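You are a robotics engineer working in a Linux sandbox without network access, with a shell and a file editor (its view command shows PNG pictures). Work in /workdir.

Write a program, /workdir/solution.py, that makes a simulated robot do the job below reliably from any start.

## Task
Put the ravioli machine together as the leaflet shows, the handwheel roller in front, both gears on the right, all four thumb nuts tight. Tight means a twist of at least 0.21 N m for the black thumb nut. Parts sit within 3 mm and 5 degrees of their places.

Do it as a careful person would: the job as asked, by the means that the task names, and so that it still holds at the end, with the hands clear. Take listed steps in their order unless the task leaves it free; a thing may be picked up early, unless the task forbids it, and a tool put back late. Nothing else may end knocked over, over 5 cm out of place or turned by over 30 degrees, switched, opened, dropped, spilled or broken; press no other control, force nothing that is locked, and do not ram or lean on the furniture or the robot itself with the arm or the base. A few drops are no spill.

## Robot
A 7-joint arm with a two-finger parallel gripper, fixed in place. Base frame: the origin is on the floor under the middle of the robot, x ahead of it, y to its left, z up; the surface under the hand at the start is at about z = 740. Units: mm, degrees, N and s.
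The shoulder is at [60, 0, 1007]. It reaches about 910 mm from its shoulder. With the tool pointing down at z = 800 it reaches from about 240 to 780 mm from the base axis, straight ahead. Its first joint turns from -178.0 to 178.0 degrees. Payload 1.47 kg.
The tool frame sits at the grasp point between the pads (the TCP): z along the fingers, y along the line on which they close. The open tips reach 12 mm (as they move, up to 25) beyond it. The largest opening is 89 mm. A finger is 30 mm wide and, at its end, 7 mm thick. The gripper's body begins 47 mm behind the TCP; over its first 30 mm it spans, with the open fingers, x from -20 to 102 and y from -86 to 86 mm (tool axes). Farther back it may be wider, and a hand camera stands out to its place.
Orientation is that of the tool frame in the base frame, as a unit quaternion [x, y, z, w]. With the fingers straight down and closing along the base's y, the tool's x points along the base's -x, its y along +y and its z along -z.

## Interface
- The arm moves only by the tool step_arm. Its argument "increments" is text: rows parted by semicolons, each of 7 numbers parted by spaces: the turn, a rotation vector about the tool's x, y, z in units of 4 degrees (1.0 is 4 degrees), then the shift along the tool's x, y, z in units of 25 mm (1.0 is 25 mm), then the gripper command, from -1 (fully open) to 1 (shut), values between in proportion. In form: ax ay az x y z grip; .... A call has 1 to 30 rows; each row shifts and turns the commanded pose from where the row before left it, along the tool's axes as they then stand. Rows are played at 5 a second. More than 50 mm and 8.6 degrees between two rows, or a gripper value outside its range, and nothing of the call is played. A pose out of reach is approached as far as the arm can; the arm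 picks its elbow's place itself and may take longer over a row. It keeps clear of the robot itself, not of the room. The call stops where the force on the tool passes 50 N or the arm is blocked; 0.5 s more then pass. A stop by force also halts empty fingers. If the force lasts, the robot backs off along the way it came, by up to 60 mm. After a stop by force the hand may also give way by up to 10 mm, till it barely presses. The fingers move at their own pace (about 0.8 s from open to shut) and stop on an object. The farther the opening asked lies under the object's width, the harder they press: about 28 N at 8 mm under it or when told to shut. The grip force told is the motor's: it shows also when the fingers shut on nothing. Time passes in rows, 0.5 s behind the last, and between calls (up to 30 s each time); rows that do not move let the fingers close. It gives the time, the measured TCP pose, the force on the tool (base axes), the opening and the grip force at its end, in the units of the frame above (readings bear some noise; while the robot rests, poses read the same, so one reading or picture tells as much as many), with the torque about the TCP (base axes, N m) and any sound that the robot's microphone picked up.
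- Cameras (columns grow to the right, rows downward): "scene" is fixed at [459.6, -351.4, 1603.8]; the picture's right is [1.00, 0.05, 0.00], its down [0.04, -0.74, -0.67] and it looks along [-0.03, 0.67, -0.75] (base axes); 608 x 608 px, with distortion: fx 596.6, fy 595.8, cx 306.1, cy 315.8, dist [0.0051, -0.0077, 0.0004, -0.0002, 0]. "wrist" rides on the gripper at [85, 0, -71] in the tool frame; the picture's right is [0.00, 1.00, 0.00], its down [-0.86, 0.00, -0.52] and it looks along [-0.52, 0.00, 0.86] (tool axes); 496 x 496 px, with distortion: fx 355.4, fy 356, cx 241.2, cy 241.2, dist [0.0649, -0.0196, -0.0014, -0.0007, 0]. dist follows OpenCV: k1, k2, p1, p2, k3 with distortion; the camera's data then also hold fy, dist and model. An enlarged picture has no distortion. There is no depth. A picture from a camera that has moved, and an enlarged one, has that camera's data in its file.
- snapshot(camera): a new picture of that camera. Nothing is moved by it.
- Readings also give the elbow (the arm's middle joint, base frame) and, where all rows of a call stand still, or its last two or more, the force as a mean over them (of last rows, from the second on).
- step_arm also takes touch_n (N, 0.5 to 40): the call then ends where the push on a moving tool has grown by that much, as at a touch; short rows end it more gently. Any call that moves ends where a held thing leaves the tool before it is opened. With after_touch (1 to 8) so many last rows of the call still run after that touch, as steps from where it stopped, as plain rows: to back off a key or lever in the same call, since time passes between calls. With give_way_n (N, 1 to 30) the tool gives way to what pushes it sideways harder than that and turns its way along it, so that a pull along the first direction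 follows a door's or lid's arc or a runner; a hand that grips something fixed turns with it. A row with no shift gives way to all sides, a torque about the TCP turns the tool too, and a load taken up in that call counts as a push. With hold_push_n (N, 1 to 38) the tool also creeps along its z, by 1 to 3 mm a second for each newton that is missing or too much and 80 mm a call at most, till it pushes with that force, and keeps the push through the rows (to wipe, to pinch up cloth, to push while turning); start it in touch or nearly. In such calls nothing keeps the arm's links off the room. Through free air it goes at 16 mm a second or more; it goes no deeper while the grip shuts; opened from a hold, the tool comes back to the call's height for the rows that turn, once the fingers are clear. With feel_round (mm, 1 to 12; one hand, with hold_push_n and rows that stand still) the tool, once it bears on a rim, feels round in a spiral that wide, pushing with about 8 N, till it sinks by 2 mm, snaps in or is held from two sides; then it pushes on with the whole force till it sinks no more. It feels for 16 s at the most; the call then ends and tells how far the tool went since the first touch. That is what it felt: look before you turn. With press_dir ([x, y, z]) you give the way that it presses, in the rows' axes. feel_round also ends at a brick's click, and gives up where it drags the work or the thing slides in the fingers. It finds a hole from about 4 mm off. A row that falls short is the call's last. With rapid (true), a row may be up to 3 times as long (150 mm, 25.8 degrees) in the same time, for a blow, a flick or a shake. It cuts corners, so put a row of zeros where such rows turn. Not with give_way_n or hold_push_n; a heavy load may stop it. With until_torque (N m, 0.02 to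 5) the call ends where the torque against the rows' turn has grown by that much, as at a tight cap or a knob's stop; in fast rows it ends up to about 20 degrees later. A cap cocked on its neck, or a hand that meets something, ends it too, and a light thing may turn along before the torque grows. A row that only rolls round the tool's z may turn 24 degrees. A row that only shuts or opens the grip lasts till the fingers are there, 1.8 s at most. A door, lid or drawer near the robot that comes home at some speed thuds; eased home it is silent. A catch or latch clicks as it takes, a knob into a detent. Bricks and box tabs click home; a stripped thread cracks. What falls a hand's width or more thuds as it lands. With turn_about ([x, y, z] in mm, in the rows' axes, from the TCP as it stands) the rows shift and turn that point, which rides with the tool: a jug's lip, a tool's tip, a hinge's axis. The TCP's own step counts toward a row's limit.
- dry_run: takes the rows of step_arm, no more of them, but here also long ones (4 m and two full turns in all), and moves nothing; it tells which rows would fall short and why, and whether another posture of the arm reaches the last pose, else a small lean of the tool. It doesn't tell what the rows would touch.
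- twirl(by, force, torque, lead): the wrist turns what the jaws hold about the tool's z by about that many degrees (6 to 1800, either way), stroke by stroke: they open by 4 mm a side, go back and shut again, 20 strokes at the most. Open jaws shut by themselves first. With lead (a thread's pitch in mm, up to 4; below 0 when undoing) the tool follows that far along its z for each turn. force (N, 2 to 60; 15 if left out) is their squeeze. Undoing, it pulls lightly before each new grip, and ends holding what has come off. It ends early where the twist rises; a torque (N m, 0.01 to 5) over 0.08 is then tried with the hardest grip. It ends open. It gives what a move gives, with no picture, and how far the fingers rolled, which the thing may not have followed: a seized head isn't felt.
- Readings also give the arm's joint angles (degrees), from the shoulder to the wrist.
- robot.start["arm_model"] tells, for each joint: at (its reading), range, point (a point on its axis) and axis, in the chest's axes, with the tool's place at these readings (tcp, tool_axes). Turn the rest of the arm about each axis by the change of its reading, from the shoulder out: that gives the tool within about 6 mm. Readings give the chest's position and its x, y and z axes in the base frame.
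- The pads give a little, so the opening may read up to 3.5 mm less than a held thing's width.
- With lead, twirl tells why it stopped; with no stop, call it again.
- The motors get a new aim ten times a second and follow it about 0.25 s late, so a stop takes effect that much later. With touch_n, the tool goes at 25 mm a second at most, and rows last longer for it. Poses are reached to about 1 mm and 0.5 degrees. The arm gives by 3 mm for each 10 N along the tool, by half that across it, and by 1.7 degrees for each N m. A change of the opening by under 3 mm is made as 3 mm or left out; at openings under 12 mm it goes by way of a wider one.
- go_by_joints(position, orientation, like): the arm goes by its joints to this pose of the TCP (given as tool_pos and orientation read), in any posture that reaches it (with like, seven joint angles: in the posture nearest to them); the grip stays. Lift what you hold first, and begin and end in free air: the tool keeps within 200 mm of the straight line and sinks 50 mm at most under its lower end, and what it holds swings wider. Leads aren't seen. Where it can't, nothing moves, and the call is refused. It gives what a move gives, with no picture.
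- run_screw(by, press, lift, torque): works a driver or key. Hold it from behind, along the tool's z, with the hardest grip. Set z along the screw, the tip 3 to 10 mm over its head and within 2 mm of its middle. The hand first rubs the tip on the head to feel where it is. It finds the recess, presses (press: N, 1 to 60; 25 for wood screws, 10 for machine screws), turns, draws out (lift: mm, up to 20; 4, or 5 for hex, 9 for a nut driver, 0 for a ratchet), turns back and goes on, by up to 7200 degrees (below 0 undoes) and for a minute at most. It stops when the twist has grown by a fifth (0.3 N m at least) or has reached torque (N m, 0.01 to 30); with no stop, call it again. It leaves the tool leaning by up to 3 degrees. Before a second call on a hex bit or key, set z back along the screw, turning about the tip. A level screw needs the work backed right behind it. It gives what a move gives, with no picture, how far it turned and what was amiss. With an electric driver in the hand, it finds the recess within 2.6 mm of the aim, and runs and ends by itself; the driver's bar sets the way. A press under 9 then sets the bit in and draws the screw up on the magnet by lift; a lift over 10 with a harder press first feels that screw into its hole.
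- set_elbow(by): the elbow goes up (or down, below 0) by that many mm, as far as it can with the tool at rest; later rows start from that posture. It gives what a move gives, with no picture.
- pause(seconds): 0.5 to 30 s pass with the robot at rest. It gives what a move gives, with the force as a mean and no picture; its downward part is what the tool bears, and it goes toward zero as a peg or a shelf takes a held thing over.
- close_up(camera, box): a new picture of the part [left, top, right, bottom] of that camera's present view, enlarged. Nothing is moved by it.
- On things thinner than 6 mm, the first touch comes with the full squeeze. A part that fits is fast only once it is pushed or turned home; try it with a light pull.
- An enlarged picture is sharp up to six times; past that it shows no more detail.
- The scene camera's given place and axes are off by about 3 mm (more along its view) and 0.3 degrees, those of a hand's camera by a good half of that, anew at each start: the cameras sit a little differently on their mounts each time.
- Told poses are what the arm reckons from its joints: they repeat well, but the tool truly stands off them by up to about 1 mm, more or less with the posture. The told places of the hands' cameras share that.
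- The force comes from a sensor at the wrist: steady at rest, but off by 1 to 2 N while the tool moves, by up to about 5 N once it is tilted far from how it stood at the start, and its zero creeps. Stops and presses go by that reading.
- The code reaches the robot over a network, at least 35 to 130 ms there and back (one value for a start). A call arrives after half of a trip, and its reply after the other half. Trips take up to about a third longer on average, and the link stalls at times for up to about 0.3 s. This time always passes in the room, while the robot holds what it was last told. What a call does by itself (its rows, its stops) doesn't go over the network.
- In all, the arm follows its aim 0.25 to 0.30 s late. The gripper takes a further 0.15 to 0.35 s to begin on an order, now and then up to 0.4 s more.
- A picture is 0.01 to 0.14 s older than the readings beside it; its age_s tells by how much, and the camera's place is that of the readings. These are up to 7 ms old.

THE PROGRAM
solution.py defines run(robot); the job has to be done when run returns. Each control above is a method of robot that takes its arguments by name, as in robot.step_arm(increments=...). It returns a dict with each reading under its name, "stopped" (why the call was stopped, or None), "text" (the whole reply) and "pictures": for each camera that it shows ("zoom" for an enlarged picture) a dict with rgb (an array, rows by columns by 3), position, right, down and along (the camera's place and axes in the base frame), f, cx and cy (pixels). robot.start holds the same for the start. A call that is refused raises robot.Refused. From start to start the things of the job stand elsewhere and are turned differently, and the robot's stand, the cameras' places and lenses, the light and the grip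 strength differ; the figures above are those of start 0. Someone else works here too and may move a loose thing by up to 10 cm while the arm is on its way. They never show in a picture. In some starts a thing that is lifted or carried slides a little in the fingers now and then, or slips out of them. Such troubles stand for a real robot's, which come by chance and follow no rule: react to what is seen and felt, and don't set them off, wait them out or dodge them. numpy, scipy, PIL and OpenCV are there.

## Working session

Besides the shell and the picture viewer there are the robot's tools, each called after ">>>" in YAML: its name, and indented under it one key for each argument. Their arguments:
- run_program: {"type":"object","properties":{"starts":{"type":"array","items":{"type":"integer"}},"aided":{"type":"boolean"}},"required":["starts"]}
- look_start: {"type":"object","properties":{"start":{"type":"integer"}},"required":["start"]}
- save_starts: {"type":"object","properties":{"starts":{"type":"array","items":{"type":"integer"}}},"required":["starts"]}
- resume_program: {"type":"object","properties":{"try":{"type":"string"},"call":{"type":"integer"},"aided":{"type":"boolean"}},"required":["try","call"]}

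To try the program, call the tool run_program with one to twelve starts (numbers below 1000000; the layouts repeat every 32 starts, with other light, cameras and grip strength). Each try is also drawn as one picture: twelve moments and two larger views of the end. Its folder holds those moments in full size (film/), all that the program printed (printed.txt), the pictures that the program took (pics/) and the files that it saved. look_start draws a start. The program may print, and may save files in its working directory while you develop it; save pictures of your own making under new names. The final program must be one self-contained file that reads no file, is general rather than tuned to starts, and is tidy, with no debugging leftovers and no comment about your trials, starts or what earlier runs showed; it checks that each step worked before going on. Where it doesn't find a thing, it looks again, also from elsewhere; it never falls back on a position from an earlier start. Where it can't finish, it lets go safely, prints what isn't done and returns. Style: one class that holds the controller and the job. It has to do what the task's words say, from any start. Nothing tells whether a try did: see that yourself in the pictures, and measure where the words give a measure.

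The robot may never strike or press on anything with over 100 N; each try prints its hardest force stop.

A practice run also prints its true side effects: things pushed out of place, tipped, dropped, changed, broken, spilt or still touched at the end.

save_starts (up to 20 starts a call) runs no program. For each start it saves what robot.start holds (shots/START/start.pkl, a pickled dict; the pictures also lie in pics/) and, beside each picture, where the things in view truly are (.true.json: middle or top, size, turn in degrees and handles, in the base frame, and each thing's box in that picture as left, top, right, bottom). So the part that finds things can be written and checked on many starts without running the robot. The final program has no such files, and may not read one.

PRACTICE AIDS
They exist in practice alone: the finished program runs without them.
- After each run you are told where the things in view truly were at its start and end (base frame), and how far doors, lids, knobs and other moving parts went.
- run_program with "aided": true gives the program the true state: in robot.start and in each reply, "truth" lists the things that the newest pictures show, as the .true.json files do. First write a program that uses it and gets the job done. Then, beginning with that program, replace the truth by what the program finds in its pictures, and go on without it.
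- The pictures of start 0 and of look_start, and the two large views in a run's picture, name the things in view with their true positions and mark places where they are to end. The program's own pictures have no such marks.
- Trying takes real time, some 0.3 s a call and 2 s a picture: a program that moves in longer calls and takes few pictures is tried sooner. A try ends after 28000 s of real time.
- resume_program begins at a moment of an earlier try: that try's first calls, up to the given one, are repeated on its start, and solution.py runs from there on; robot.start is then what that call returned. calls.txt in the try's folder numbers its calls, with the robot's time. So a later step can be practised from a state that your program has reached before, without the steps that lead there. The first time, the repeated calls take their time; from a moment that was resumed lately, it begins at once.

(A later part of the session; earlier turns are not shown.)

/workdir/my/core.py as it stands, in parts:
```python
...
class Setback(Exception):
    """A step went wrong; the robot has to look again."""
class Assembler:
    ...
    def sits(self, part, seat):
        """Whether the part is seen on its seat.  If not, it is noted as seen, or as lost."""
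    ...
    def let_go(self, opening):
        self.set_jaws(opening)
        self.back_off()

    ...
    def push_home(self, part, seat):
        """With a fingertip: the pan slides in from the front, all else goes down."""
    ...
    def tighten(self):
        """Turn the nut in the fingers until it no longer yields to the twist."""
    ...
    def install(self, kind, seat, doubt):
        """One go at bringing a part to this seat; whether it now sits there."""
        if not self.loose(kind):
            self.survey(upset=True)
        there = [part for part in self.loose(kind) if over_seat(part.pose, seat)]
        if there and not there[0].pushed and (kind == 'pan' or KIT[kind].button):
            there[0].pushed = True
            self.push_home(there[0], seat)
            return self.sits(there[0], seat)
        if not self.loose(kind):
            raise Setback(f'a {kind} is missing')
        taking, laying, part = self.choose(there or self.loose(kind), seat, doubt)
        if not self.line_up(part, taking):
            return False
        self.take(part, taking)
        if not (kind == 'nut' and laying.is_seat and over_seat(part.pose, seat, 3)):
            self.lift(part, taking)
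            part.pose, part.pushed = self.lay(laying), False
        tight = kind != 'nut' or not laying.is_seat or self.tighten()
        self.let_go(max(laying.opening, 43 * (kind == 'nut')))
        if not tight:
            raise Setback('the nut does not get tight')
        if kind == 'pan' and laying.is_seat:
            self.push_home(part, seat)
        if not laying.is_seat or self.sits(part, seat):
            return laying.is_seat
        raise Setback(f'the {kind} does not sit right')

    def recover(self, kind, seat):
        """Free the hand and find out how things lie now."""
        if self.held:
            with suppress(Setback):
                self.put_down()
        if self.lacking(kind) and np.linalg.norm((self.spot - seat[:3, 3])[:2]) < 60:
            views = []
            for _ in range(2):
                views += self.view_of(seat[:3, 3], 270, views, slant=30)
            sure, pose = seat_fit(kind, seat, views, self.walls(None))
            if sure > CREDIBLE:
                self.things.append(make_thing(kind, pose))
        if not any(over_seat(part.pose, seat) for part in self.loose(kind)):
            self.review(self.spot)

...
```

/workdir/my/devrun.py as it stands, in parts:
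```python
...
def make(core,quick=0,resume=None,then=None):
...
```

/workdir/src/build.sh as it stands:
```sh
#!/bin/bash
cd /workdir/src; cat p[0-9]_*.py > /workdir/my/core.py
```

```bash
cd /workdir; grep -H -E "slipped|missed|not where|met something" runs/0[12]*/log.txt runs/027*/printed.txt | sed 's/log.txt//' | uniq -c | cut -c1-120; cat src/p1_geometry.py | sed -n 30,170p
```

```text
      1 runs/017_start0/:Setback: the white bearing slipped out of the fingers.
      1 runs/017_start0/:    raise Setback(f'the {part.kind} slipped out of the fingers')
      1 runs/017_start0/:core.Setback: the white bearing slipped out of the fingers
      1 runs/017_start6/:Setback: the fingers missed the white bearing.
      1 runs/017_start6/:Setback: the guard slipped out of the fingers.
      1 runs/024_start0/:Setback: the white bearing slipped out of the fingers.
      1 runs/024_start10/:Setback: the guard is not where it was.
      1 runs/024_start12/:Setback: the handwheel roller is not where it was.
      1 runs/024_start12/:Setback: the blue bearing slipped out of the fingers.
      1 runs/025_start1/:Setback: the fingers missed the blue bearing.
      1 runs/025_start15/:Setback: the fingers missed the white bearing.
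      1 runs/025_start15/:Setback: the nut slipped out of the fingers.
      1 runs/025_start2/:Setback: the fingers missed the white bearing.
      1 runs/026_start15/:Setback: the fingers missed the blue bearing.
      1 runs/026_start2/:Setback: the blue bearing slipped out of the fingers.
      1 runs/027_start39/printed.txt:Setback: the fingers met something at the bar.
def turn(axis, degrees):
    pose = np.eye(4)
    pose[:3, :3] = cv2.Rodrigues(np.radians(degrees) * np.asarray(axis, float))[0]
    return pose


def pose_of(axes, origin):
    """The pose whose x, y and z axes are the rows of axes."""
    pose = shift(*origin)
    pose[:3, :3] = Rotation.from_matrix(np.transpose(axes)).as_matrix()
    return pose


def inverse(pose):
    return np.linalg.inv(pose)


def apply(pose, points):
    return np.asarray(points, float) @ pose[:3, :3].T + pose[:3, 3]


def unit(vectors):
    vectors = np.asarray(vectors, float)
    return vectors / (np.linalg.norm(vectors, axis=-1, keepdims=True) + 1e-12)


def rotation_vector(pose):
    return Rotation.from_matrix(pose[..., :3, :3]).as_rotvec(degrees=True)


def apart(first, second):
    """Distance and angle between two poses."""
    step = inverse(first) @ second
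    return np.linalg.norm(step[:3, 3]), np.linalg.norm(rotation_vector(step))


# ---------------------------------------------------------------------------
# Solids: rows of centre (3), axes (9), half sizes (3) and 1 for a cylinder

def box(xs, ys, zs, is_round=0):
    limits = np.sort([xs, ys, zs], axis=1).astype(float)
    return np.r_[limits.mean(1), np.eye(3).ravel(), np.diff(limits)[:, 0] / 2, is_round][None]


def moved(solids, pose):
    solids = solids.copy()
    solids[:, :3] = apply(pose, solids[:, :3])
    solids[:, 3:12] = (solids[:, 3:12].reshape(-1, 3, 3) @ pose[:3, :3].T).reshape(-1, 9)
    return solids


def along(start, end, across=X):
    """A pose at start whose z axis points to end, and the distance to end."""
    way = np.subtract(end, start, dtype=float)
    side = unit(np.cross(way, across if abs(unit(way) @ across) < 0.9 else np.roll(across, 1)))
    return pose_of([np.cross(side, unit(way)), side, unit(way)], start), np.linalg.norm(way)


def rod(start, end, radius):
    pose, length = along(start, end)
    return moved(box((-radius, radius), (-radius, radius), (0, length), 1), pose)


def beam(start, end, wide, thick, beyond=0):
    """A box from start to end that is wide along x."""
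    pose, length = along(start, end)
    return moved(box((-wide / 2, wide / 2), (-thick / 2, thick / 2),
                     (-beyond, length + beyond)), pose)


def distance(solid, points):
    """Signed distance of the points from one solid."""
    local = np.abs((points - solid[:3]) @ solid[3:12].reshape(3, 3).T)
    if solid[15]:
        local[:, 0] = np.hypot(local[:, 0], local[:, 1])
        local[:, 1] = 0
    local -= solid[12:15]
    outside = np.maximum(local, 0)
    return np.sqrt(np.einsum('ij,ij->i', outside, outside)) + np.minimum(local.max(1), 0)


def clearances(solids, points, radii, most=30.0):
    """Least gap to the solids for each set of spheres (sets x spheres x 3), up to most."""
    flat = points.reshape(-1, 3)
    sizes = np.broadcast_to(radii, points.shape[:2]).ravel()
    owner = np.repeat(np.arange(len(points)), points.shape[1])
    gaps = np.full(len(points), float(most))
    columns, reach = np.ascontiguousarray(flat.T), sizes + most
    for solid in solids:
        extent = solid[12:15] @ np.abs(solid[3:12].reshape(3, 3))
        near = np.flatnonzero(np.abs(columns[0] - solid[0]) < extent[0] + reach)
        for axis in (2, 1):
            near = near[np.abs(columns[axis, near] - solid[axis]) < extent[axis] + reach[near]]
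        if len(near):
            np.minimum.at(gaps, owner[near], distance(solid, flat[near]) - sizes[near])
    return gaps


def hidden(solids, points, eye, grow):
    """Which points lie behind one of the solids (grown by so much), seen from the eye."""
    if not len(solids) or not len(points):
        return np.zeros(len(points), bool)
    axes = solids[:, 3:12].reshape(-1, 3, 3).transpose(0, 2, 1)
    half = np.maximum(solids[:, None, 12:15] + grow, 0.05)
    start = (points - solids[:, None, :3]) @ axes
    way = (eye - points) @ axes + 1e-9
    first, second = (-half - start) / way, (half - start) / way
    enter, leave = np.minimum(first, second).max(2), np.maximum(first, second).min(2)
    a = (way[..., :2] ** 2).sum(2)
    b = (way[..., :2] * start[..., :2]).sum(2)
    root = np.sqrt(np.maximum(b * b - a * ((start[..., :2] ** 2).sum(2) - half[..., 0] ** 2), 0))
    is_round = solids[:, 15:] > 0
    enter = np.where(is_round, np.maximum(enter, (-b - root) / a), enter)
    leave = np.where(is_round, np.minimum(leave, (-b + root) / a), leave)
    return ((enter < leave) & (leave > 0) & (enter < 1)).any(0)


def surface(solid, spacing, inset=0.0):
    """Points on the surface of one solid."""
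    half = np.maximum(solid[12:15] - inset, 0.01)
    steps = [np.linspace(-1, 1, int(np.ceil(2 * h / spacing)) + 1) for h in half]
    grid = np.stack(np.meshgrid(*steps), -1).reshape(-1, 3)
    grid = grid[np.abs(grid).max(1) > 0.999]
    if solid[15]:
        flat = grid[:, :2]
        flat *= np.abs(flat).max(1, keepdims=True) / (np.hypot(*flat.T)[:, None] + 1e-9)
    return (grid * half) @ solid[3:12].reshape(3, 3) + solid[:3]


def spheres(solids, finest=4.0):
    """Centres and radii of spheres that line the solids, the coarser the bulkier."""
    centres, radii = [], []
    for solid in solids:
        thinnest = solid[12:15].min()
        radius = 0.0 if thinnest < 5 else min(0.6 * thinnest, 10.0)
        centres.append(surface(solid, max(finest, 1.5 * radius), 0.85 * radius))
        radii.append(np.full(len(centres[-1]), radius))
    return np.vstack(centres), np.concatenate(radii)
```

```bash
cd /workdir; cat src/p2_shapes.py
```

```text
# ---------------------------------------------------------------------------
# Shapes: solids, the edges that show in a picture, and colours

def chain(corners, closed=True):
    corners = np.asarray(corners, float)
    edges = np.stack([corners, np.roll(corners, -1, 0)], 1)
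    return edges if closed else edges[:-1]


def level(outline, z, closed=True):
    return chain(np.insert(np.asarray(outline, float), 2, z, 1), closed)


def prism(outline, axis, ends):
    faces = [np.insert(np.asarray(outline, float), axis, end, 1) for end in ends]
    return np.concatenate([chain(faces[0]), chain(faces[1]), np.stack(faces, 1)])


def rectangle(xs, ys):
    return [(xs[0], ys[0]), (xs[1], ys[0]), (xs[1], ys[1]), (xs[0], ys[1])]


def circle(centre, radius, axis=2):
    angles = np.linspace(0, 2 * np.pi, int(np.clip(2.5 * radius, 12, 36)), endpoint=False)
    outline = 1.01 * radius * np.c_[np.cos(angles), np.sin(angles)]
    return chain(np.insert(outline, axis, 0, 1) + centre)


def mirrored(edges, axis):
    return np.concatenate([edges, edges * (1 - 2 * np.eye(3)[axis])])


def both(limit):
    return -limit, limit


def samples(edges, spacing):
    """Points along the edges, and the way that the edge runs at each."""
    ways = edges[:, 1] - edges[:, 0]
    counts = np.maximum(1, np.round(np.linalg.norm(ways, axis=1) / spacing)).astype(int)
    index = np.repeat(np.arange(len(edges)), counts)
    part = np.concatenate([(np.arange(n) + 0.5) / n for n in counts])
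    return edges[index, 0] + ways[index] * part[:, None], unit(ways[index])


def shape(solids, edges, spacing, tubes=(), colours=(), walls=None):
    """tubes: (start, end, radius) of round bodies, whose outline depends on the view.
    colours: (name, solids).  walls: what hides the edges, if not the solids."""
    solids = np.vstack(solids)
    points, ways = samples(np.concatenate(edges), spacing)
    skins = {name: np.vstack([surface(solid, 2 * spacing, 1.0) for solid in np.vstack(bodies)])
             for name, bodies in colours}
    return Record(solids=solids, walls=solids if walls is None else np.vstack(walls),
                  points=points, ways=ways, spacing=spacing, tubes=tubes, skins=skins,
                  hull=spheres(solids, 2 * spacing))


def frame_shape():
    half = [(75, 8), (75, 120), (42, 120), (40, 117), (40, 76), (13, 76), (13, 117), (11, 120)]
    plate = half + [(-y, z) for y, z in half[::-1]]
    edges = [mirrored(prism(plate, 0, (77.2, 93)), 0), level(rectangle(both(100), both(85)), 5.5)]
    red, studs, tubes = [box(both(100), both(85), (0, 8))], [], []
    for side in SIDES:
        xs = (77 * side, 93 * side)
        red += [box(xs, both(75), (0, 76)), box(xs, both(13), (76, 120)),
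                box((100 * side, 118 * side), both(12), (0, 5)),
                box((67 * side, 77 * side), both(50), (8, 12)),
                box(both(66), (77 * side, 81 * side), (8, 12))]
        for end in SIDES:
            x, y = 85 * side, 60 * end
            red += [box(xs, (40 * end, 75 * end), (76, 120)),
                    box((71.2 * side, 77 * side), (y - 6, y + 6), (62, 118))]
            studs.append(rod((x, y, 120), (x, y, 148), 4))
            tubes.append(((x, y, 122), (x, y, 146), 4))
            edges.append(circle((x, y, 148), 3))
    return shape(red + studs, edges, 4.0, tubes, [('red', red)])


def bearing_shape(colour):
    """The white ones have their groove on top, the blue ones below."""
    grooved, plain, floor, wall = (22, 0, 15.7, 19.5) if colour == 'white' else (0, 22, 6.3, 2.5)
    ear = [(12.5, 6), (12.5, 16.5), (8.5, 16.5), (8.5, 13)]
    half = ear + [(-x, y) for x, y in ear[::-1]]
    groove = [(-6, grooved), (-6, wall), (-2.5, floor), (2.5, floor), (6, wall), (6, grooved)]
    edges = [mirrored(level(half, grooved), 1),
             level(half + [(-x, -y) for x, y in half], plain),
             mirrored(chain([(12.5, y, z) for y, z in groove], False), 0),
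             mirrored(chain([(-12.5, 2.5, floor), (12.5, 2.5, floor)], False), 1),
             mirrored(np.array([[(x, y, 2), (x, y, 20)] for x, y in half[1:3] + half[5:7]]), 1)]
    solids = [box(both(12.5), both(13), (plain, floor))]
    for side in SIDES:
        solids.append(box(both(12.5), (6 * side, 13 * side), (floor, grooved)))
        solids += [box((8.5 * end, 12.5 * end), (12 * side, 16.5 * side), (0, 22)) for end in SIDES]
    return shape(solids, edges, 1.5, colours=[(colour, solids)])


def roller_shape(handwheel):
    """The origin is the middle of the drum; the gear is at +x."""
    bodies = [(-50, 50, 26), (104, 114, 25.5), (-108 if handwheel else -99, 104, 6),
              (-71, -67, 9), (67, 71, 9)] + [(-128, -108.5, 25)] * handwheel
    solids = [rod((a, 0, 0), (b, 0, 0), radius) for a, b, radius in bodies]
    edges = [circle((x, 0, 0), radius, 0) for a, b, radius in bodies for x in (a, b)]
    tubes = [((a, 0, 0), (b, 0, 0), radius) for a, b, radius in bodies]
    colours = [('yellow', solids[1:2])] + [('black', solids[5:])] * handwheel
    return shape(solids, edges, 3.0, tubes, colours)


def guard_shape():
    solids = [box(both(76), both(2), (0, 50))]
    outline = [(-76, 50), (76, 50), (76, 3), (73, 0), (-73, 0), (-76, 3)]
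    return shape(solids, [prism(outline, 1, both(2))], 3.0, colours=[('yellow', solids)])


def bar_shape():
    solids = [box(both(12), both(75), (0, 12)), rod((0, 0, 12), (0, 0, 28), 4)]
    edges = [prism(rectangle(both(12), both(75)), 2, (0, 12)), circle((0, 0, 28), 2)]
    edges += [circle((0, 60 * side, z), 4.8) for side in SIDES for z in (0, 12)]
    return shape(solids, edges, 3.0, [((0, 0, 13), (0, 0, 24), 4)])


def nut_shape():
    knob, collar = rod((0, 0, 5), (0, 0, 19), 13), rod((0, 0, 0), (0, 0, 5), 9)
    angles = np.radians(np.arange(0, 360, 7.5))
    star = (13.25 + 1.25 * np.cos(8 * angles))[:, None] * np.c_[np.cos(angles), np.sin(angles)]
    edges = [level(star, 19), level(star, 5), circle((0, 0, 19), 4.7), circle((0, 0, 0), 9),
             circle((0, 0, 0), 4.7)]
    return shape([rod((0, 0, 5), (0, 0, 19), 14.2), collar], edges, 1.5,
                 colours=[('black', [knob]), ('yellow', [collar])], walls=[knob, collar])


def hopper_shape():
    edges = [level(rectangle(both(53), both(28)), 65), level(rectangle(both(50), both(25)), 65)]
    solids = []
    for side in SIDES:
        tab = [(56 * side, 14), (97 * side, 14), (97 * side, -14), (56 * side, -14)]
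        edges += [level(tab, 3, False), circle((85 * side, 0, 3), 5),
                  mirrored(chain([(53, 28 * side, 65), (53, 16.5 * side, 0)], False), 0),
                  chain([(-53, 16.5 * side, 0), (53, 16.5 * side, 0)], False)]
        xs = (50 * side, 53 * side)
        solids += [beam((0, 15 * side, 0.3), (0, 26.5 * side, 64.7), 106, 3),
                   box((50 * side, 97 * side), both(14), (0, 3)),
                   box(xs, both(17), (0, 25)), box(xs, both(21), (25, 45)),
                   box(xs, both(25), (45, 65))]
    return shape(solids, edges, 3.0)


def pan_shape():
    corner = [(64.3, 67), (62, 72), (57, 74.3)]
    half = corner + [(-x, y) for x, y in corner[::-1]]
    outline = np.array(half + [(-x, -y) for x, y in half])
    solids = [box(both(65), both(75), (0, 2))]
    for side in SIDES:
        solids += [box((62 * side, 65 * side), both(75), (0, 20)),
                   box(both(65), (72 * side, 75 * side), (0, 20))]
    return shape(solids, [level(outline, 20), level(rectangle(both(57.5), both(67.5)), 2.5)], 3.0)


def cradle_shape():
    wood = [box(both(90), both(65), (0, 6))]
    edges = [level(rectangle(both(90), both(65)), 6)]
    for side in SIDES:
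        xs = (80 * side, 90 * side)
        wood.append(box(xs, both(65), (6, 30)))
        for ys in ((-65, -46.5), both(33.5), (46.5, 65)):
            wood.append(box(xs, ys, (30, 42)))
            edges.append(level(rectangle(xs, ys), 42))
    return shape(wood, edges, 3.0, colours=[('wood', wood)])


def leaflet_shape():
    lean = shift(z=6) @ turn(X, -30)
    sheet = np.insert(rectangle(both(210), (0, 298)), 1, 0, 1)
    return shape([moved(box(both(210), (0, 8), (0, 298)), lean), box(both(210), (0, 192), (0, 3))],
                 [chain(apply(lean, sheet))], 6.0)


def rack_shape():
    wood = [box(both(50), both(32), (0, 16))]
    return shape(wood, [prism(rectangle(both(50), both(32)), 2, (0, 16))], 3.0,
                 colours=[('wood', wood)])


SHAPES = {'frame': frame_shape(), 'leaflet': leaflet_shape(),
          'cradle': cradle_shape(), 'rack': rack_shape(),
          'pan': pan_shape(), 'white bearing': bearing_shape('white'),
          'blue bearing': bearing_shape('blue'), 'plain roller': roller_shape(False),
          'handwheel roller': roller_shape(True), 'guard': guard_shape(), 'bar': bar_shape(),
          'nut': nut_shape(), 'hopper': hopper_shape()}


def solids_of(things, which='solids'):
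    return np.vstack([np.empty((0, 16))] +
                     [moved(getattr(SHAPES[thing.kind], which), thing.pose) for thing in things])


# ---------------------------------------------------------------------------
# The hand, in the tool's axes

def fingertip(opening):
    """How far the tips reach beyond the TCP; the fingers swing on links."""
    return np.sqrt(50 ** 2 - (opening / 2 - 10.5) ** 2) - 24.9


@lru_cache(maxsize=None)
def hand_shape(opening):
    half, tip = opening / 2, fingertip(opening)
    solids = [box((-23, 27), both(50), (-100, -47)), box(both(32), both(46), (-140, -85)),
              rod((0, 0, -140), (0, 0, -230), 40), box((-57, -32), both(17), (-121, -79)),
              moved(box(both(13), both(14), both(13)), shift(90, 0, -81) @ turn(Y, -31)),
              rod((82, 0, -88), (33, 0, -121), 7)]
    for side in SIDES:
        joint, elbow = (0, side * (half + 11.5), tip - 46), (0, side * (half + 27), tip - 62)
        knuckle = (0, side * (46 + 0.42 * opening), -43 - 0.27 * opening)
        solids += [box(both(16), (side * half, side * (half + 7)), (tip - 40, tip)),
                   box(both(8.5), (side * (half + 7), side * (half + 14)), (tip - 42, tip - 8)),
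                   beam(joint, elbow, 28, 14, 6), beam(joint, (0, side * 18, -60), 28, 12),
                   beam(elbow, knuckle, 14, 12, 5), beam(knuckle, (0, side * 42, -80), 14, 12)]
    solids = np.vstack(solids)
    return Record(solids=solids, hull=spheres(solids))
```

```bash
cd /workdir; for r in 017_start0 017_start6 024_start0 024_start12 025_start15 026_start2; do echo "--- $r"; grep -B4 -A1 -m1 "slipped" runs/$r/log.txt | cut -c1-210; done
```

```text
--- 017_start0
   #49 116s step_ [-320.0 -193.1  123.5] F[-0.2  0.1  0.0] w34.9 
   #50 121s step_t [-319.0 -193.8   32.5] F[-0.1  0.0  0.2] w34.9 
   #51 122s step_ [-319.0 -193.8   32.6] F[-0.2  0.0  0.5] w25.0 
   #52 125s step_t [-319.9 -193.9   77.6] F[-0.2  0.2  0.1] w0.0 ['stopped in row 3: the held thing left the tool; the commanded pose is now the measured one']
Setback: the white bearing slipped out of the fingers.
   #53 126s step_ [-320.0 -193.9   77.7] F[0.0 0.2 0.1] w88.3 ['heard: thud']
--- 017_start6
   #298 549s step_ [303.2  63.8 162.2] F[ 0.3 -0.1 -0.7] w20.0 
   #299 554s step_t [302.8  64.1  70.8] F[ 0.5  0.3 -0.5] w20.0 
   #300 555s step_ [302.8  64.1  70.8] F[ 0.6  0.0 -0.6] w4.0 
   #301 557s step_t [303.4  64.3 113.0] F[ 0.1  0.2 -0.8] w0.0 ['stopped in row 2: the held thing left the tool; the commanded pose is now the measured one']
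Setback: the guard slipped out of the fingers.
   #302 559s step_ [303.3  64.3 112.9] F[ 0.1 -0.1 -0.6] w88.4 
--- 024_start0
line_up moved [1.2 0.2 0.0] [-0.0 -0.0  0.4] credit 0.60 TRUE-ours [-0.9  0.2 -0.0] tilt 0
   #73 181s step_t [-515.9  -62.7   36.7] F[ 0.0  0.0 -0.3] w34.6 
   #74 183s step_ [-515.8  -62.8   36.6] F[-0.2  0.0  0.0] w25.0 
   #75 186s step_t [-515.9  -62.4   81.8] F[-0.3  0.0 -0.3] w19.5 ['stopped in row 3: the held thing left the tool; the commanded pose is now the measured one']
Setback: the white bearing slipped out of the fingers.
RECOVER spot [-518.1  -60.5   45.1] truth [-84 -25  87]/0 [-512  -55   11]/0 [-84  27  87]/0
--- 024_start12
line_up moved [-1.0  0.0 -0.0] [-0.0  0.0 -0.3] credit 0.67 TRUE-ours [ 0.1 -0.1  0.0] tilt 0
   #265 561s step_t [-250.1 -176.6   38.9] F[0.9 0.6 0.5] w35.7 
   #266 562s step_ [-250.1 -176.6   38.9] F[0.8 0.5 0.5] w24.9 
   #267 565s step_t [-249.3 -176.8   84.0] F[0.8 0.7 0.2] w20.7 ['stopped in row 3: the held thing left the tool; the commanded pose is now the measured one']
Setback: the blue bearing slipped out of the fingers.
RECOVER spot [-249.4 -176.4   45.1] truth [-231 -154   17]/90 [-85  27 109]/0 [-137 -210   11]/0 [ -35 -129   11]/0
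--- 025_start15
   #305 824s step_ [  64.3 -154.9   28.3] F[ 0.5 -0.2  0.6] w26.8 
   #306 827s step_t [  64.4 -154.8   73.4] F[ 0.7 -0.4  0.0] w26.8 
   #307 828s step_ [  64.4 -154.9   98.6] F[ 0.6 -0.3  0.1] w26.8 
   #308 830s go_by [-37.0 -77.9 178.0] F[0.0 6.9 3.8] w22.4 ['heard: thud', 'stopped: the held thing left the tool; the commanded pose is now the measured one']
Setback: the nut slipped out of the fingers.
RECOVER spot [-36.9 -77.6 149.6] truth [-84  61 141]/0 [ -57 -201    9]/0 [ -17 -152    9]/0 [ 26 -98  13]/90
--- 026_start2
line_up moved [0.5 0.4 0.0] [-0.0 -0.0 -0.2] credit 0.69 TRUE-ours [-0.7 -0.1 -0.0] tilt 0
   #203 525s step_t [-144.6  -52.8   32.3] F[-0.4 -0.6  0.0] w47.9 
   #204 527s step_ [-144.8  -52.9   32.5] F[-0.4 -0.5  0.1] w38.1 
   #205 529s step_t [-145.5  -53.0   69.4] F[-0.4 -0.4  0.5] w15.1 ['stopped in row 2: the held thing left the tool; the commanded pose is now the measured one']
Setback: the blue bearing slipped out of the fingers.
RECOVER spot [-141.7  -50.7   36.9] truth [ 83  27 109]/0 [-86  26 109]/0 [-145  -52   11]/0 [-86 -26 109]/0
```

```bash
cd /workdir/src; python3 - <<'E'
s=open('p8_job.py').read()
old=s[s.index("        tight = kind != 'nut' or not laying.is_seat or self.tighten()"):s.index("    def recover(self")]
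new='''        slack = kind == 'nut' and laying.is_seat and not self.tighten()
        self.let_go(max(laying.opening, 43 * (kind == 'nut')))
        if not laying.is_seat:
            return False
        if kind == 'pan':
            self.push_home(part, seat)
        if not self.sits(part, seat):
            raise Setback(f'the {kind} does not sit right')
        if slack:
            part.placed = False
            raise Setback('the nut is not tight yet')
        return True

'''
s=s.replace(old,new); open('p8_job.py','w').write(s)
E
sh build.sh; cd ..; cat > solution.py <<'E'
import sys; sys.path.insert(0,'/workdir/my')
import core, devrun
run = devrun.make(core, quick=0)
E
```

```text
(no output)
```

>>> run_program:
  starts: [39,41,43,45,46,38]
  aided: true

```text
start 39: the program ran to its end; ended at 1431 s after 355 calls; force stops 0; side effects: none; picture: runs/029_start39/film.png
truly, at the start (base frame, mm): white lower bearing middle [9.0, 659.0, 751.0], turned -70.0 degrees; blue upper bearing middle [233.0, 484.0, 751.0], turned 131.0 degrees; white lower bearing middle [443.0, 585.0, 751.0], turned -116.0 degrees; blue upper bearing middle [188.0, 655.0, 751.0], turned 137.0 degrees; white lower bearing middle [253.0, 421.0, 751.0], turned -18.0 degrees; blue upper bearing middle [288.0, 460.0, 751.0], turned 25.0 degrees; white lower bearing middle [128.0, 569.0, 751.0], turned 138.0 degrees; blue upper bearing middle [114.0, 637.0, 751.0], turned 81.0 degrees; handwheel roller middle [279.0, 684.0, 776.0], turned -45.0 degrees; plain roller middle [345.0, 731.0, 776.0], turned -45.0 degrees; catch pan middle [723.0, 23.0, 750.0], turned -50.0 degrees; yellow finger guard middle [695.0, 205.0, 771.0], turned -48.0 degrees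; clamp bar middle [379.0, 228.0, 754.0], turned 41.0 degrees; yellow finger guard middle [725.0, 231.0, 771.0], turned -48.0 degrees; clamp bar middle [579.0, 171.0, 754.0], turned -26.0 degrees; filling hopper middle [634.0, 345.0, 772.0], turned 47.0 degrees
truly, at the end (base frame, mm): white lower bearing middle [574.0, 383.0, 827.0], turned -45.0 degrees; blue upper bearing middle [454.0, 503.0, 849.0], turned 135.0 degrees; white lower bearing middle [536.0, 345.0, 827.0], turned -45.0 degrees; blue upper bearing middle [416.0, 466.0, 849.0], turned 135.0 degrees; white lower bearing middle [454.0, 503.0, 827.0], turned -45.0 degrees; blue upper bearing middle [574.0, 383.0, 849.0], turned -45.0 degrees; white lower bearing middle [416.0, 466.0, 827.0], turned 135.0 degrees; blue upper bearing middle [536.0, 345.0, 849.0], turned -45.0 degrees; handwheel roller middle [471.0, 411.0, 838.0], turned -45.0 degrees; plain roller middle [519.0, 438.0, 838.0], turned -45.0 degrees; catch pan middle [494.0, 425.0, 758.0], turned -45.0 degrees; yellow finger guard middle [537.0, 468.0, 833.0], turned 135.0 degrees; clamp bar middle [555.0, 364.0, 874.0], turned 135.0 degrees; yellow finger guard middle [453.0, 382.0, 833.0], turned 135.0 degrees; clamp bar middle [435.0, 485.0, 874.0], turned -45.0 degrees; filling hopper middle [495.0, 425.0, 904.0], turned -45.0 degrees

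start 41: the program ran to its end; ended at 360 s after 180 calls; force stops 0; side effects: none; picture: runs/029_start41/film.png
truly, at the start (base frame, mm): white lower bearing middle [19.0, 556.0, 751.0], turned 26.0 degrees; blue upper bearing middle [119.0, 583.0, 751.0], turned -38.0 degrees; white lower bearing middle [265.0, 430.0, 751.0], turned 50.0 degrees; blue upper bearing middle [123.0, 371.0, 751.0], turned -153.0 degrees; white lower bearing middle [315.0, 296.0, 751.0], turned -37.0 degrees; blue upper bearing middle [480.0, 513.0, 751.0], turned -172.0 degrees; white lower bearing middle [145.0, 521.0, 751.0], turned -154.0 degrees; blue upper bearing middle [177.0, 460.0, 751.0], turned -173.0 degrees; handwheel roller middle [201.0, 604.0, 776.0], turned -45.0 degrees; plain roller middle [267.0, 650.0, 776.0], turned -45.0 degrees; catch pan middle [751.0, -8.0, 750.0], turned 29.0 degrees; yellow finger guard middle [573.0, 199.0, 771.0], turned -49.0 degrees; clamp bar middle [524.0, 132.0, 754.0], turned 43.0 degrees; yellow finger guard middle [603.0, 225.0, 771.0], turned -49.0 degrees; clamp bar middle [576.0, 371.0, 754.0], turned 15.0 degrees; filling hopper middle [728.0, 248.0, 772.0], turned -50.0 degrees
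truly, at the end (base frame, mm): white lower bearing middle [19.0, 556.0, 751.0], turned 26.0 degrees; blue upper bearing middle [119.0, 583.0, 751.0], turned -38.0 degrees; white lower bearing middle [265.0, 430.0, 751.0], turned 50.0 degrees; blue upper bearing middle [123.0, 371.0, 751.0], turned -153.0 degrees; white lower bearing middle [283.0, 266.0, 751.0], turned -49.0 degrees; blue upper bearing middle [480.0, 513.0, 751.0], turned -172.0 degrees; white lower bearing middle [145.0, 521.0, 751.0], turned -154.0 degrees; blue upper bearing middle [177.0, 460.0, 751.0], turned -173.0 degrees; handwheel roller middle [201.0, 604.0, 776.0], turned -45.0 degrees; plain roller middle [267.0, 650.0, 776.0], turned -45.0 degrees; catch pan middle [371.0, 302.0, 763.0], turned 126.0 degrees; yellow finger guard middle [573.0, 199.0, 771.0], turned -49.0 degrees; clamp bar middle [524.0, 132.0, 754.0], turned 43.0 degrees; yellow finger guard middle [603.0, 225.0, 771.0], turned -49.0 degrees; clamp bar middle [576.0, 371.0, 754.0], turned 15.0 degrees; filling hopper middle [728.0, 248.0, 772.0], turned -50.0 degrees

start 43: the program ran to its end; ended at 772 s after 352 calls; force stops 0; side effects: none; picture: runs/029_start43/film.png
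truly, at the start (base frame, mm): white lower bearing middle [494.0, 467.0, 751.0], turned 100.0 degrees; blue upper bearing middle [728.0, 165.0, 751.0], turned -161.0 degrees; white lower bearing middle [444.0, 328.0, 751.0], turned 42.0 degrees; blue upper bearing middle [489.0, 84.0, 751.0], turned 14.0 degrees; white lower bearing middle [405.0, 517.0, 751.0], turned -1.0 degrees; blue upper bearing middle [434.0, 400.0, 751.0], turned 112.0 degrees; white lower bearing middle [413.0, 258.0, 751.0], turned 114.0 degrees; blue upper bearing middle [436.0, 139.0, 751.0], turned -90.0 degrees; handwheel roller middle [555.0, 298.0, 776.0], turned -99.0 degrees; plain roller middle [631.0, 271.0, 776.0], turned -99.0 degrees; catch pan middle [466.0, -470.0, 750.0], turned 9.0 degrees; yellow finger guard middle [696.0, -281.0, 771.0], turned -86.0 degrees; clamp bar middle [444.0, -160.0, 754.0], turned -86.0 degrees; yellow finger guard middle [736.0, -278.0, 771.0], turned -86.0 degrees; clamp bar middle [566.0, -256.0, 754.0], turned -77.0 degrees; filling hopper middle [684.0, -136.0, 772.0], turned 13.0 degrees
truly, at the end (base frame, mm): white lower bearing middle [627.0, -86.0, 827.0], turned 90.0 degrees; blue upper bearing middle [574.0, -85.0, 849.0], turned 90.0 degrees; white lower bearing middle [574.0, -85.0, 827.0], turned 90.0 degrees; blue upper bearing middle [626.0, -85.0, 849.0], turned 90.0 degrees; white lower bearing middle [574.0, 85.0, 827.0], turned -90.0 degrees; blue upper bearing middle [627.0, 85.0, 849.0], turned 90.0 degrees; white lower bearing middle [627.0, 85.0, 827.0], turned 90.0 degrees; blue upper bearing middle [574.0, 85.0, 849.0], turned -90.0 degrees; handwheel roller middle [574.0, 7.0, 838.0], turned -90.0 degrees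; plain roller middle [627.0, -9.0, 838.0], turned -90.0 degrees; catch pan middle [600.0, 1.0, 758.0], turned 90.0 degrees; yellow finger guard middle [660.0, -1.0, 833.0], turned -90.0 degrees; clamp bar middle [600.0, 85.0, 874.0], turned -90.0 degrees; yellow finger guard middle [540.0, 0.0, 833.0], turned 90.0 degrees; clamp bar middle [566.0, -245.0, 752.0], turned 99.0 degrees; filling hopper middle [684.0, -136.0, 772.0], turned 13.0 degrees

start 45: the program ran to its end; ended at 1422 s after 355 calls; force stops 0; side effects: none; picture: runs/029_start45/film.png
truly, at the start (base frame, mm): white lower bearing middle [5.0, 546.0, 751.0], turned -146.0 degrees; blue upper bearing middle [130.0, 565.0, 751.0], turned 7.0 degrees; white lower bearing middle [60.0, 596.0, 751.0], turned 48.0 degrees; blue upper bearing middle [158.0, 440.0, 751.0], turned 104.0 degrees; white lower bearing middle [207.0, 478.0, 751.0], turned -113.0 degrees; blue upper bearing middle [226.0, 419.0, 751.0], turned 84.0 degrees; white lower bearing middle [84.0, 454.0, 751.0], turned -180.0 degrees; blue upper bearing middle [475.0, 523.0, 751.0], turned 109.0 degrees; handwheel roller middle [199.0, 604.0, 776.0], turned -48.0 degrees; plain roller middle [268.0, 647.0, 776.0], turned -48.0 degrees; catch pan middle [675.0, 18.0, 750.0], turned 133.0 degrees; yellow finger guard middle [577.0, 246.0, 771.0], turned -57.0 degrees; clamp bar middle [425.0, 180.0, 754.0], turned 158.0 degrees; yellow finger guard middle [611.0, 267.0, 771.0], turned -57.0 degrees; clamp bar middle [508.0, 123.0, 754.0], turned -56.0 degrees; filling hopper middle [756.0, 298.0, 772.0], turned -48.0 degrees
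truly, at the end (base frame, mm): white lower bearing middle [310.0, 430.0, 827.0], turned 135.0 degrees; blue upper bearing middle [347.0, 468.0, 849.0], turned -45.0 degrees; white lower bearing middle [468.0, 348.0, 827.0], turned -45.0 degrees; blue upper bearing middle [468.0, 348.0, 849.0], turned 135.0 degrees; white lower bearing middle [430.0, 310.0, 827.0], turned 135.0 degrees; blue upper bearing middle [430.0, 310.0, 849.0], turned -45.0 degrees; white lower bearing middle [347.0, 468.0, 827.0], turned 135.0 degrees; blue upper bearing middle [309.0, 430.0, 849.0], turned 135.0 degrees; handwheel roller middle [364.0, 376.0, 838.0], turned -45.0 degrees; plain roller middle [412.0, 403.0, 838.0], turned -45.0 degrees; catch pan middle [388.0, 390.0, 758.0], turned -45.0 degrees; yellow finger guard middle [432.0, 431.0, 833.0], turned 135.0 degrees; clamp bar middle [449.0, 330.0, 874.0], turned 135.0 degrees; yellow finger guard middle [347.0, 346.0, 833.0], turned 135.0 degrees; clamp bar middle [329.0, 450.0, 874.0], turned -45.0 degrees; filling hopper middle [389.0, 389.0, 904.0], turned 135.0 degrees

start 46: the program ran to its end; ended at 1530 s after 382 calls; force stops 0; side effects: none; picture: runs/029_start46/film.png
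truly, at the start (base frame, mm): white lower bearing middle [65.0, 589.0, 751.0], turned 175.0 degrees; blue upper bearing middle [213.0, 435.0, 751.0], turned -137.0 degrees; white lower bearing middle [149.0, 395.0, 751.0], turned 38.0 degrees; blue upper bearing middle [241.0, 315.0, 751.0], turned 13.0 degrees; white lower bearing middle [396.0, 460.0, 751.0], turned -20.0 degrees; blue upper bearing middle [99.0, 635.0, 751.0], turned 34.0 degrees; white lower bearing middle [193.0, 356.0, 751.0], turned 130.0 degrees; blue upper bearing middle [425.0, 577.0, 751.0], turned -127.0 degrees; handwheel roller middle [240.0, 541.0, 776.0], turned -50.0 degrees; plain roller middle [311.0, 582.0, 776.0], turned -50.0 degrees; catch pan middle [638.0, -81.0, 750.0], turned 50.0 degrees; yellow finger guard middle [679.0, 109.0, 771.0], turned -44.0 degrees; clamp bar middle [624.0, 293.0, 754.0], turned -155.0 degrees; yellow finger guard middle [707.0, 138.0, 771.0], turned -44.0 degrees; clamp bar middle [548.0, 98.0, 754.0], turned 101.0 degrees; filling hopper middle [835.0, 200.0, 772.0], turned -127.0 degrees
truly, at the end (base frame, mm): white lower bearing middle [418.0, 397.0, 827.0], turned 135.0 degrees; blue upper bearing middle [380.0, 360.0, 849.0], turned 135.0 degrees; white lower bearing middle [538.0, 277.0, 827.0], turned -45.0 degrees; blue upper bearing middle [539.0, 277.0, 849.0], turned -45.0 degrees; white lower bearing middle [501.0, 240.0, 827.0], turned 135.0 degrees; blue upper bearing middle [418.0, 397.0, 849.0], turned -45.0 degrees; white lower bearing middle [381.0, 360.0, 827.0], turned 135.0 degrees; blue upper bearing middle [501.0, 240.0, 849.0], turned 136.0 degrees; handwheel roller middle [435.0, 306.0, 838.0], turned -45.0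 degrees; plain roller middle [483.0, 332.0, 838.0], turned -45.0 degrees; catch pan middle [459.0, 320.0, 758.0], turned -45.0 degrees; yellow finger guard middle [502.0, 361.0, 833.0], turned -45.0 degrees; clamp bar middle [520.0, 259.0, 874.0], turned -45.0 degrees; yellow finger guard middle [416.0, 276.0, 833.0], turned -45.0 degrees; clamp bar middle [400.0, 379.0, 874.0], turned 135.0 degrees; filling hopper middle [460.0, 319.0, 904.0], turned -44.0 degrees

start 38: the program ran to its end; ended at 1531 s after 394 calls; force stops 0; side effects: none; picture: runs/029_start38/film.png
truly, at the start (base frame, mm): white lower bearing middle [363.0, 374.0, 751.0], turned 22.0 degrees; blue upper bearing middle [367.0, 314.0, 751.0], turned -70.0 degrees; white lower bearing middle [375.0, 159.0, 751.0], turned -72.0 degrees; blue upper bearing middle [549.0, 553.0, 751.0], turned -67.0 degrees; white lower bearing middle [393.0, 516.0, 751.0], turned -4.0 degrees; blue upper bearing middle [422.0, 333.0, 751.0], turned -33.0 degrees; white lower bearing middle [420.0, -51.0, 751.0], turned -53.0 degrees; blue upper bearing middle [407.0, 101.0, 751.0], turned 137.0 degrees; handwheel roller middle [552.0, 303.0, 776.0], turned -87.0 degrees; plain roller middle [632.0, 293.0, 776.0], turned -87.0 degrees; catch pan middle [514.0, -461.0, 750.0], turned -55.0 degrees; yellow finger guard middle [614.0, -253.0, 771.0], turned -104.0 degrees; clamp bar middle [432.0, -284.0, 754.0], turned -58.0 degrees; yellow finger guard middle [653.0, -263.0, 771.0], turned -104.0 degrees; clamp bar middle [396.0, -138.0, 754.0], turned -122.0 degrees; filling hopper middle [664.0, -44.0, 772.0], turned 84.0 degrees
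truly, at the end (base frame, mm): white lower bearing middle [524.0, 135.0, 827.0], turned -90.0 degrees; blue upper bearing middle [524.0, 135.0, 849.0], turned -90.0 degrees; white lower bearing middle [577.0, -35.0, 827.0], turned -90.0 degrees; blue upper bearing middle [523.0, -35.0, 849.0], turned -90.0 degrees; white lower bearing middle [577.0, 135.0, 827.0], turned -90.0 degrees; blue upper bearing middle [576.0, 135.0, 849.0], turned -90.0 degrees; white lower bearing middle [523.0, -35.0, 827.0], turned -90.0 degrees; blue upper bearing middle [577.0, -36.0, 849.0], turned 90.0 degrees; handwheel roller middle [524.0, 58.0, 838.0], turned -90.0 degrees; plain roller middle [577.0, 43.0, 838.0], turned -90.0 degrees; catch pan middle [551.0, 51.0, 758.0], turned -90.0 degrees; yellow finger guard middle [610.0, 49.0, 833.0], turned 90.0 degrees; clamp bar middle [551.0, -35.0, 874.0], turned -89.0 degrees; yellow finger guard middle [490.0, 51.0, 833.0], turned 90.0 degrees; clamp bar middle [550.0, 135.0, 874.0], turned -90.0 degrees; filling hopper middle [550.0, 51.0, 904.0], turned 90.0 degrees
```

```bash
cd /workdir/my; cat > sb <<'E'
#!/bin/bash
# sb RUN : setbacks of all starts of a run
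for d in /workdir/runs/$1_start*; do echo "--- $(basename $d)"; awk '/^   #/{n=$1} /Setback|heard|GIVE|END|Error|Not done|together/{print n, $0}' $d/log.txt | sed 's/ F\[.*\] w/ w/' | cut -c1-120 | awk '{k=$0; sub(/^[^ ]* /,"",k); if(k!=p) print; p=k}' | head -${2:-12}; done
E
chmod +x sb; ./sb 029; grep -h twirl ../runs/029_*/log.txt | sed -E "s/.*twirl (\[[^]]*\]).*rolled: ([0-9]*).*strokes: ([0-9]*)'(.*)/\2x\3\4/; s/, 'stopped: the twist at the wrist rose to the torque asked for'/T/; s/\]$//" | tr '\n' ' '
```

```text
--- 029_start38
#40 Setback: the fingers met something at the pan.
#391 The machine is put together.
#391 END robot 1530s wall 2070s
--- 029_start39
#352 The machine is put together.
#352 END robot 1431s wall 1934s
--- 029_start41
#52 Setback: the pan does not sit right.
#122 Setback: no pan lies where the hand can take it.
#177 GIVE UP a pan could not be put in
#179 Not done: pan, white bearing, white bearing, white bearing, white bearing, plain roller, handwheel roller, blue bea
#179 END robot 360s wall 535s
--- 029_start43
#178    #178 416s go_by [ -0.5  88.8 201.5] w19.5 ['heard: thud', 'stopped: the held thing left the tool; the commanded 
#178 Setback: the blue bearing slipped out of the fingers.
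#270 Setback: the bar slipped out of the fingers.
#345 GIVE UP a bar could not be put in
#348 Not done: bar, nut, nut, nut, nut, hopper.
#348 END robot 771s wall 1105s
--- 029_start45
#353 The machine is put together.
#353 END robot 1422s wall 1974s
--- 029_start46
#380 The machine is put together.
#380 END robot 1530s wall 2068s
1100x7 880x6 183x4T 0x2T 1060x7 900x6 213x4T 1x2T 1040x7 930x6 187x4T 15x2T 1030x7 900x6 246x4T 1x2T 1080x7 900x6 147x3T 1x2T 1080x7 890x6 183x4T 1x2T 1050x7 900x6 213x5T 0x2T 1050x7 900x6 207x5T 22x2T 1090x7 880x6 183x4T 1x2T 1060x7 900x6 220x4T 0x2T 1070x7 880x6 221x4T 1x2T 1030x7 900x6 232x4T 17x2T 1110x7 900x6 138x3T 1x2T 1070x7 900x6 205x4T 0x2T 1060x7 920x6 191x4T 0x2T 1050x7 900x6 205x5T 0x2T 
```

```bash
cd /workdir/my; ./lg 029 41 21 75 | grep -v "frame error" | cut -c1-190
```

```text
   #22 60s step_ [415.2 -26.3 324.4] F[ 0.1  0.4 -0.9] w20.5 
   #23 61s go_by [415.0  -8.6 121.0] F[-0.3  0.4 -0.5] w20.5 
line_up moved [ 0.2  0.5 -0.0] [ 0.0 -0.0 -1.4] credit 0.56 TRUE-ours [-1.5 -0.3  0.0] tilt 0
   #25 66s step_t [415.6  -7.2  31.7] F[-0.1  0.4  0.0] w20.5 
   #26 68s step_ [415.5  -7.1  31.8] F[-0.1  0.3  0.1] w2.7 
   #27 70s step_t [415.5  -7.1  77.0] F[ 0.2  0.0 -1.9] w2.7 
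   #28 71s step_ [415.5  -7.4 101.7] F[-0.2  0.2 -1.6] w2.7 
   #29 74s go_by [ -0.3 -95.9 214.3] F[ 0.1  0.2 -1.7] w2.7 
   #30 77s step_t [  0.2 -95.4 159.1] F[-0.1  0.2 -1.7] w2.7 
in hand moved [ 0.0  0.0 -0.1] [-0.0 -0.0 -0.0] credit 0.32 TRUE-ours [ 0.7 -0.1 -1.8] tilt 1
   #32 83s step_t [  0.4 -94.6  75.0] F[-0.1 -0.2 -1.8] w3.2 
   #33 86s step_t [  0.5 -94.5  44.9] F[-0.9 -0.2  0.8] w2.7 TOUCH 
   #34 88s step_ [  0.5 -94.5  44.9] F[ 0.0  0.1 -0.1] w12.7 
   #35 90s step_ [  0.6 -94.1 134.9] F[-0.1  0.2 -0.4] w12.7 
   #36 91s step_ [ -0.1 -95.1 135.0] F[-0.3  0.0 -0.3] w0.0 
   #37 93s go_by [-0.2 22.3 90.6] F[-0.3  0.0 -0.1] w0.0 
   #38 95s step_t [-0.1 22.2 66.6] F[0.1 0.2 0.0] w0.0 
   #39 98s step_t [ 0.2 21.9 41.2] F[0.1 0.1 0.4] w0.0 
   #40 99s step_t [-0.2 21.9 40.5] F[0.3 0.4 0.6] w0.0 TOUCH 
   #41 102s step_ [-1.5 22.9 40.5] F[0.2 0.7 4.4] w0.0 
   #42 103s step_ [-0.3 22.8 40.4] F[-0.5  1.3  4.1] w0.0 
   #43 105s step_t [ 0.7 38.6 40.1] F[-0.2  0.1  2.5] w0.0 TOUCH 
   #44 106s step_t [ 0.5 28.0 40.3] F[-0.3  0.5  2.4] w0.0 TOUCH 
   #45 110s step_ [-0.7 28.9 40.2] F[-0.6  0.8  4.1] w0.0 
   #46 113s step_ [  0.5 -24.2  41.1] F[1.4 1.5 3.8] w0.0 
   #47 115s step_ [ -0.5 -25.5 189.3] F[-0.1  0.3 -0.2] w0.0 
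SEEN1 pan off [ 0.1 -0.0  0.3] [-0.0 -0.1 -0.3] credit 0.17 TRUE-ours [  1.1 -65.0   5.0] tilt 0
   #49 118s go_by [ 36.4 -64.8 159.5] F[0.1 0.3 0.0] w0.0 
   #50 120s step_ [ 36.5 -64.7 159.5] F[ 0.0  0.1 -0.1] w87.5 
SEEN2 pan off [  1.9 -10.3  -0.1] [-4.2  1.1  0.7] credit 0.25 TRUE-ours [  1.1 -65.0   5.0] tilt 0
   #52 126s go_by [-38.2 -62.6 160.2] F[ 0.0  0.3 -0.1] w87.5 
SEEN3 pan off [  0.9 -13.0   0.1] [-2.3  1.3  0.4] credit 0.25 TRUE-ours [  1.1 -65.0   5.0] tilt 0
Setback: the pan does not sit right.
RECOVER spot [  0.4 -20.8  13.6] truth [  1 -65  23]/0
   #55 129s go_by [-22.8  25.1 173.6] F[-0.2  0.2 -0.1] w87.5 
   #57 131s go_by [ 48.3  46.6 188.3] F[ 0.0  0.2 -0.2] w87.5 
   #58 133s step_t [ 49.5  46.0 161.9] F[ 0.1  0.3 -0.1] w87.5 
   #60 135s go_by [  1.5 -10.0 237.6] F[-0.3  0.3  0.1] w87.5 
   #62 139s go_by [ -2.2 -45.9 236.6] F[-0.3  0.6 -0.4] w87.5 
gather 2 views 3s: pan[ -9 -68   0] whi[ -41 -157   22]up[ 0.0 -0.0 -1.0] lacking []
== #63 pan -> [-0.0  0.0  8.0]  from [ -9.3 -68.3   0.0] w3 c0.0 tilt0 | seat drop 0.0 tilt0 (0s cpu)
   #64 144s step_ [ -1.9 -45.9 236.5] F[-0.1  0.2 -0.1] w20.5 
   #65 146s go_by [  -4.1 -141.8  121.0] F[-0.1  0.3  0.0] w20.5 
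line_up moved [-9.7 -2.2 -0.0] [ 0.0  0.0 -6.1] credit 0.46 TRUE-ours [ 1.0  0.4 13.0] tilt 0
== #66 pan -> [-0.0  0.0  8.0]  from [  0.2 -65.4   0.0] w3 c0.0 tilt0 | seat drop 0.0 tilt0 (0s cpu)
   #67 147s step_t [  -3.1 -138.7  121.3] F[-0.1  0.4 -0.1] w20.5 
line_up moved [ 0.5 -0.4 -0.0] [-0.0  0.0  0.0] credit 0.48 TRUE-ours [ 1.4  0.0 13.0] tilt 0
   #69 152s step_t [  -3.1 -138.3   33.0] F[-0.4 -0.2  1.1] w20.5 TOUCH 
   #70 153s step_ [  -3.0 -138.2   33.1] F[-0.4 -0.5  0.5] w20.5 
   #71 154s step_ [  -2.9 -138.0   35.3] F[-2.4 -1.7  5.3] w4.3 
   #72 157s step_t [  -2.9 -138.6   78.7] F[-0.2  0.2 -1.8] w2.7 
   #73 159s step_ [  -2.9 -138.6  228.3] F[ 0.0  0.4 -1.5] w2.7 
   #74 160s go_by [  0.2 -95.0 214.2] F[-0.4  0.1 -1.9] w2.7 
   #75 163s step_t [ -0.1 -96.1 159.1] F[-0.3  0.1 -1.9] w2.7 
in hand moved [ 0.0 -0.0 -0.2] [ 0.0 -0.0 -0.0] credit 0.37 TRUE-ours [1.6 0.6 1.6] tilt 1
```

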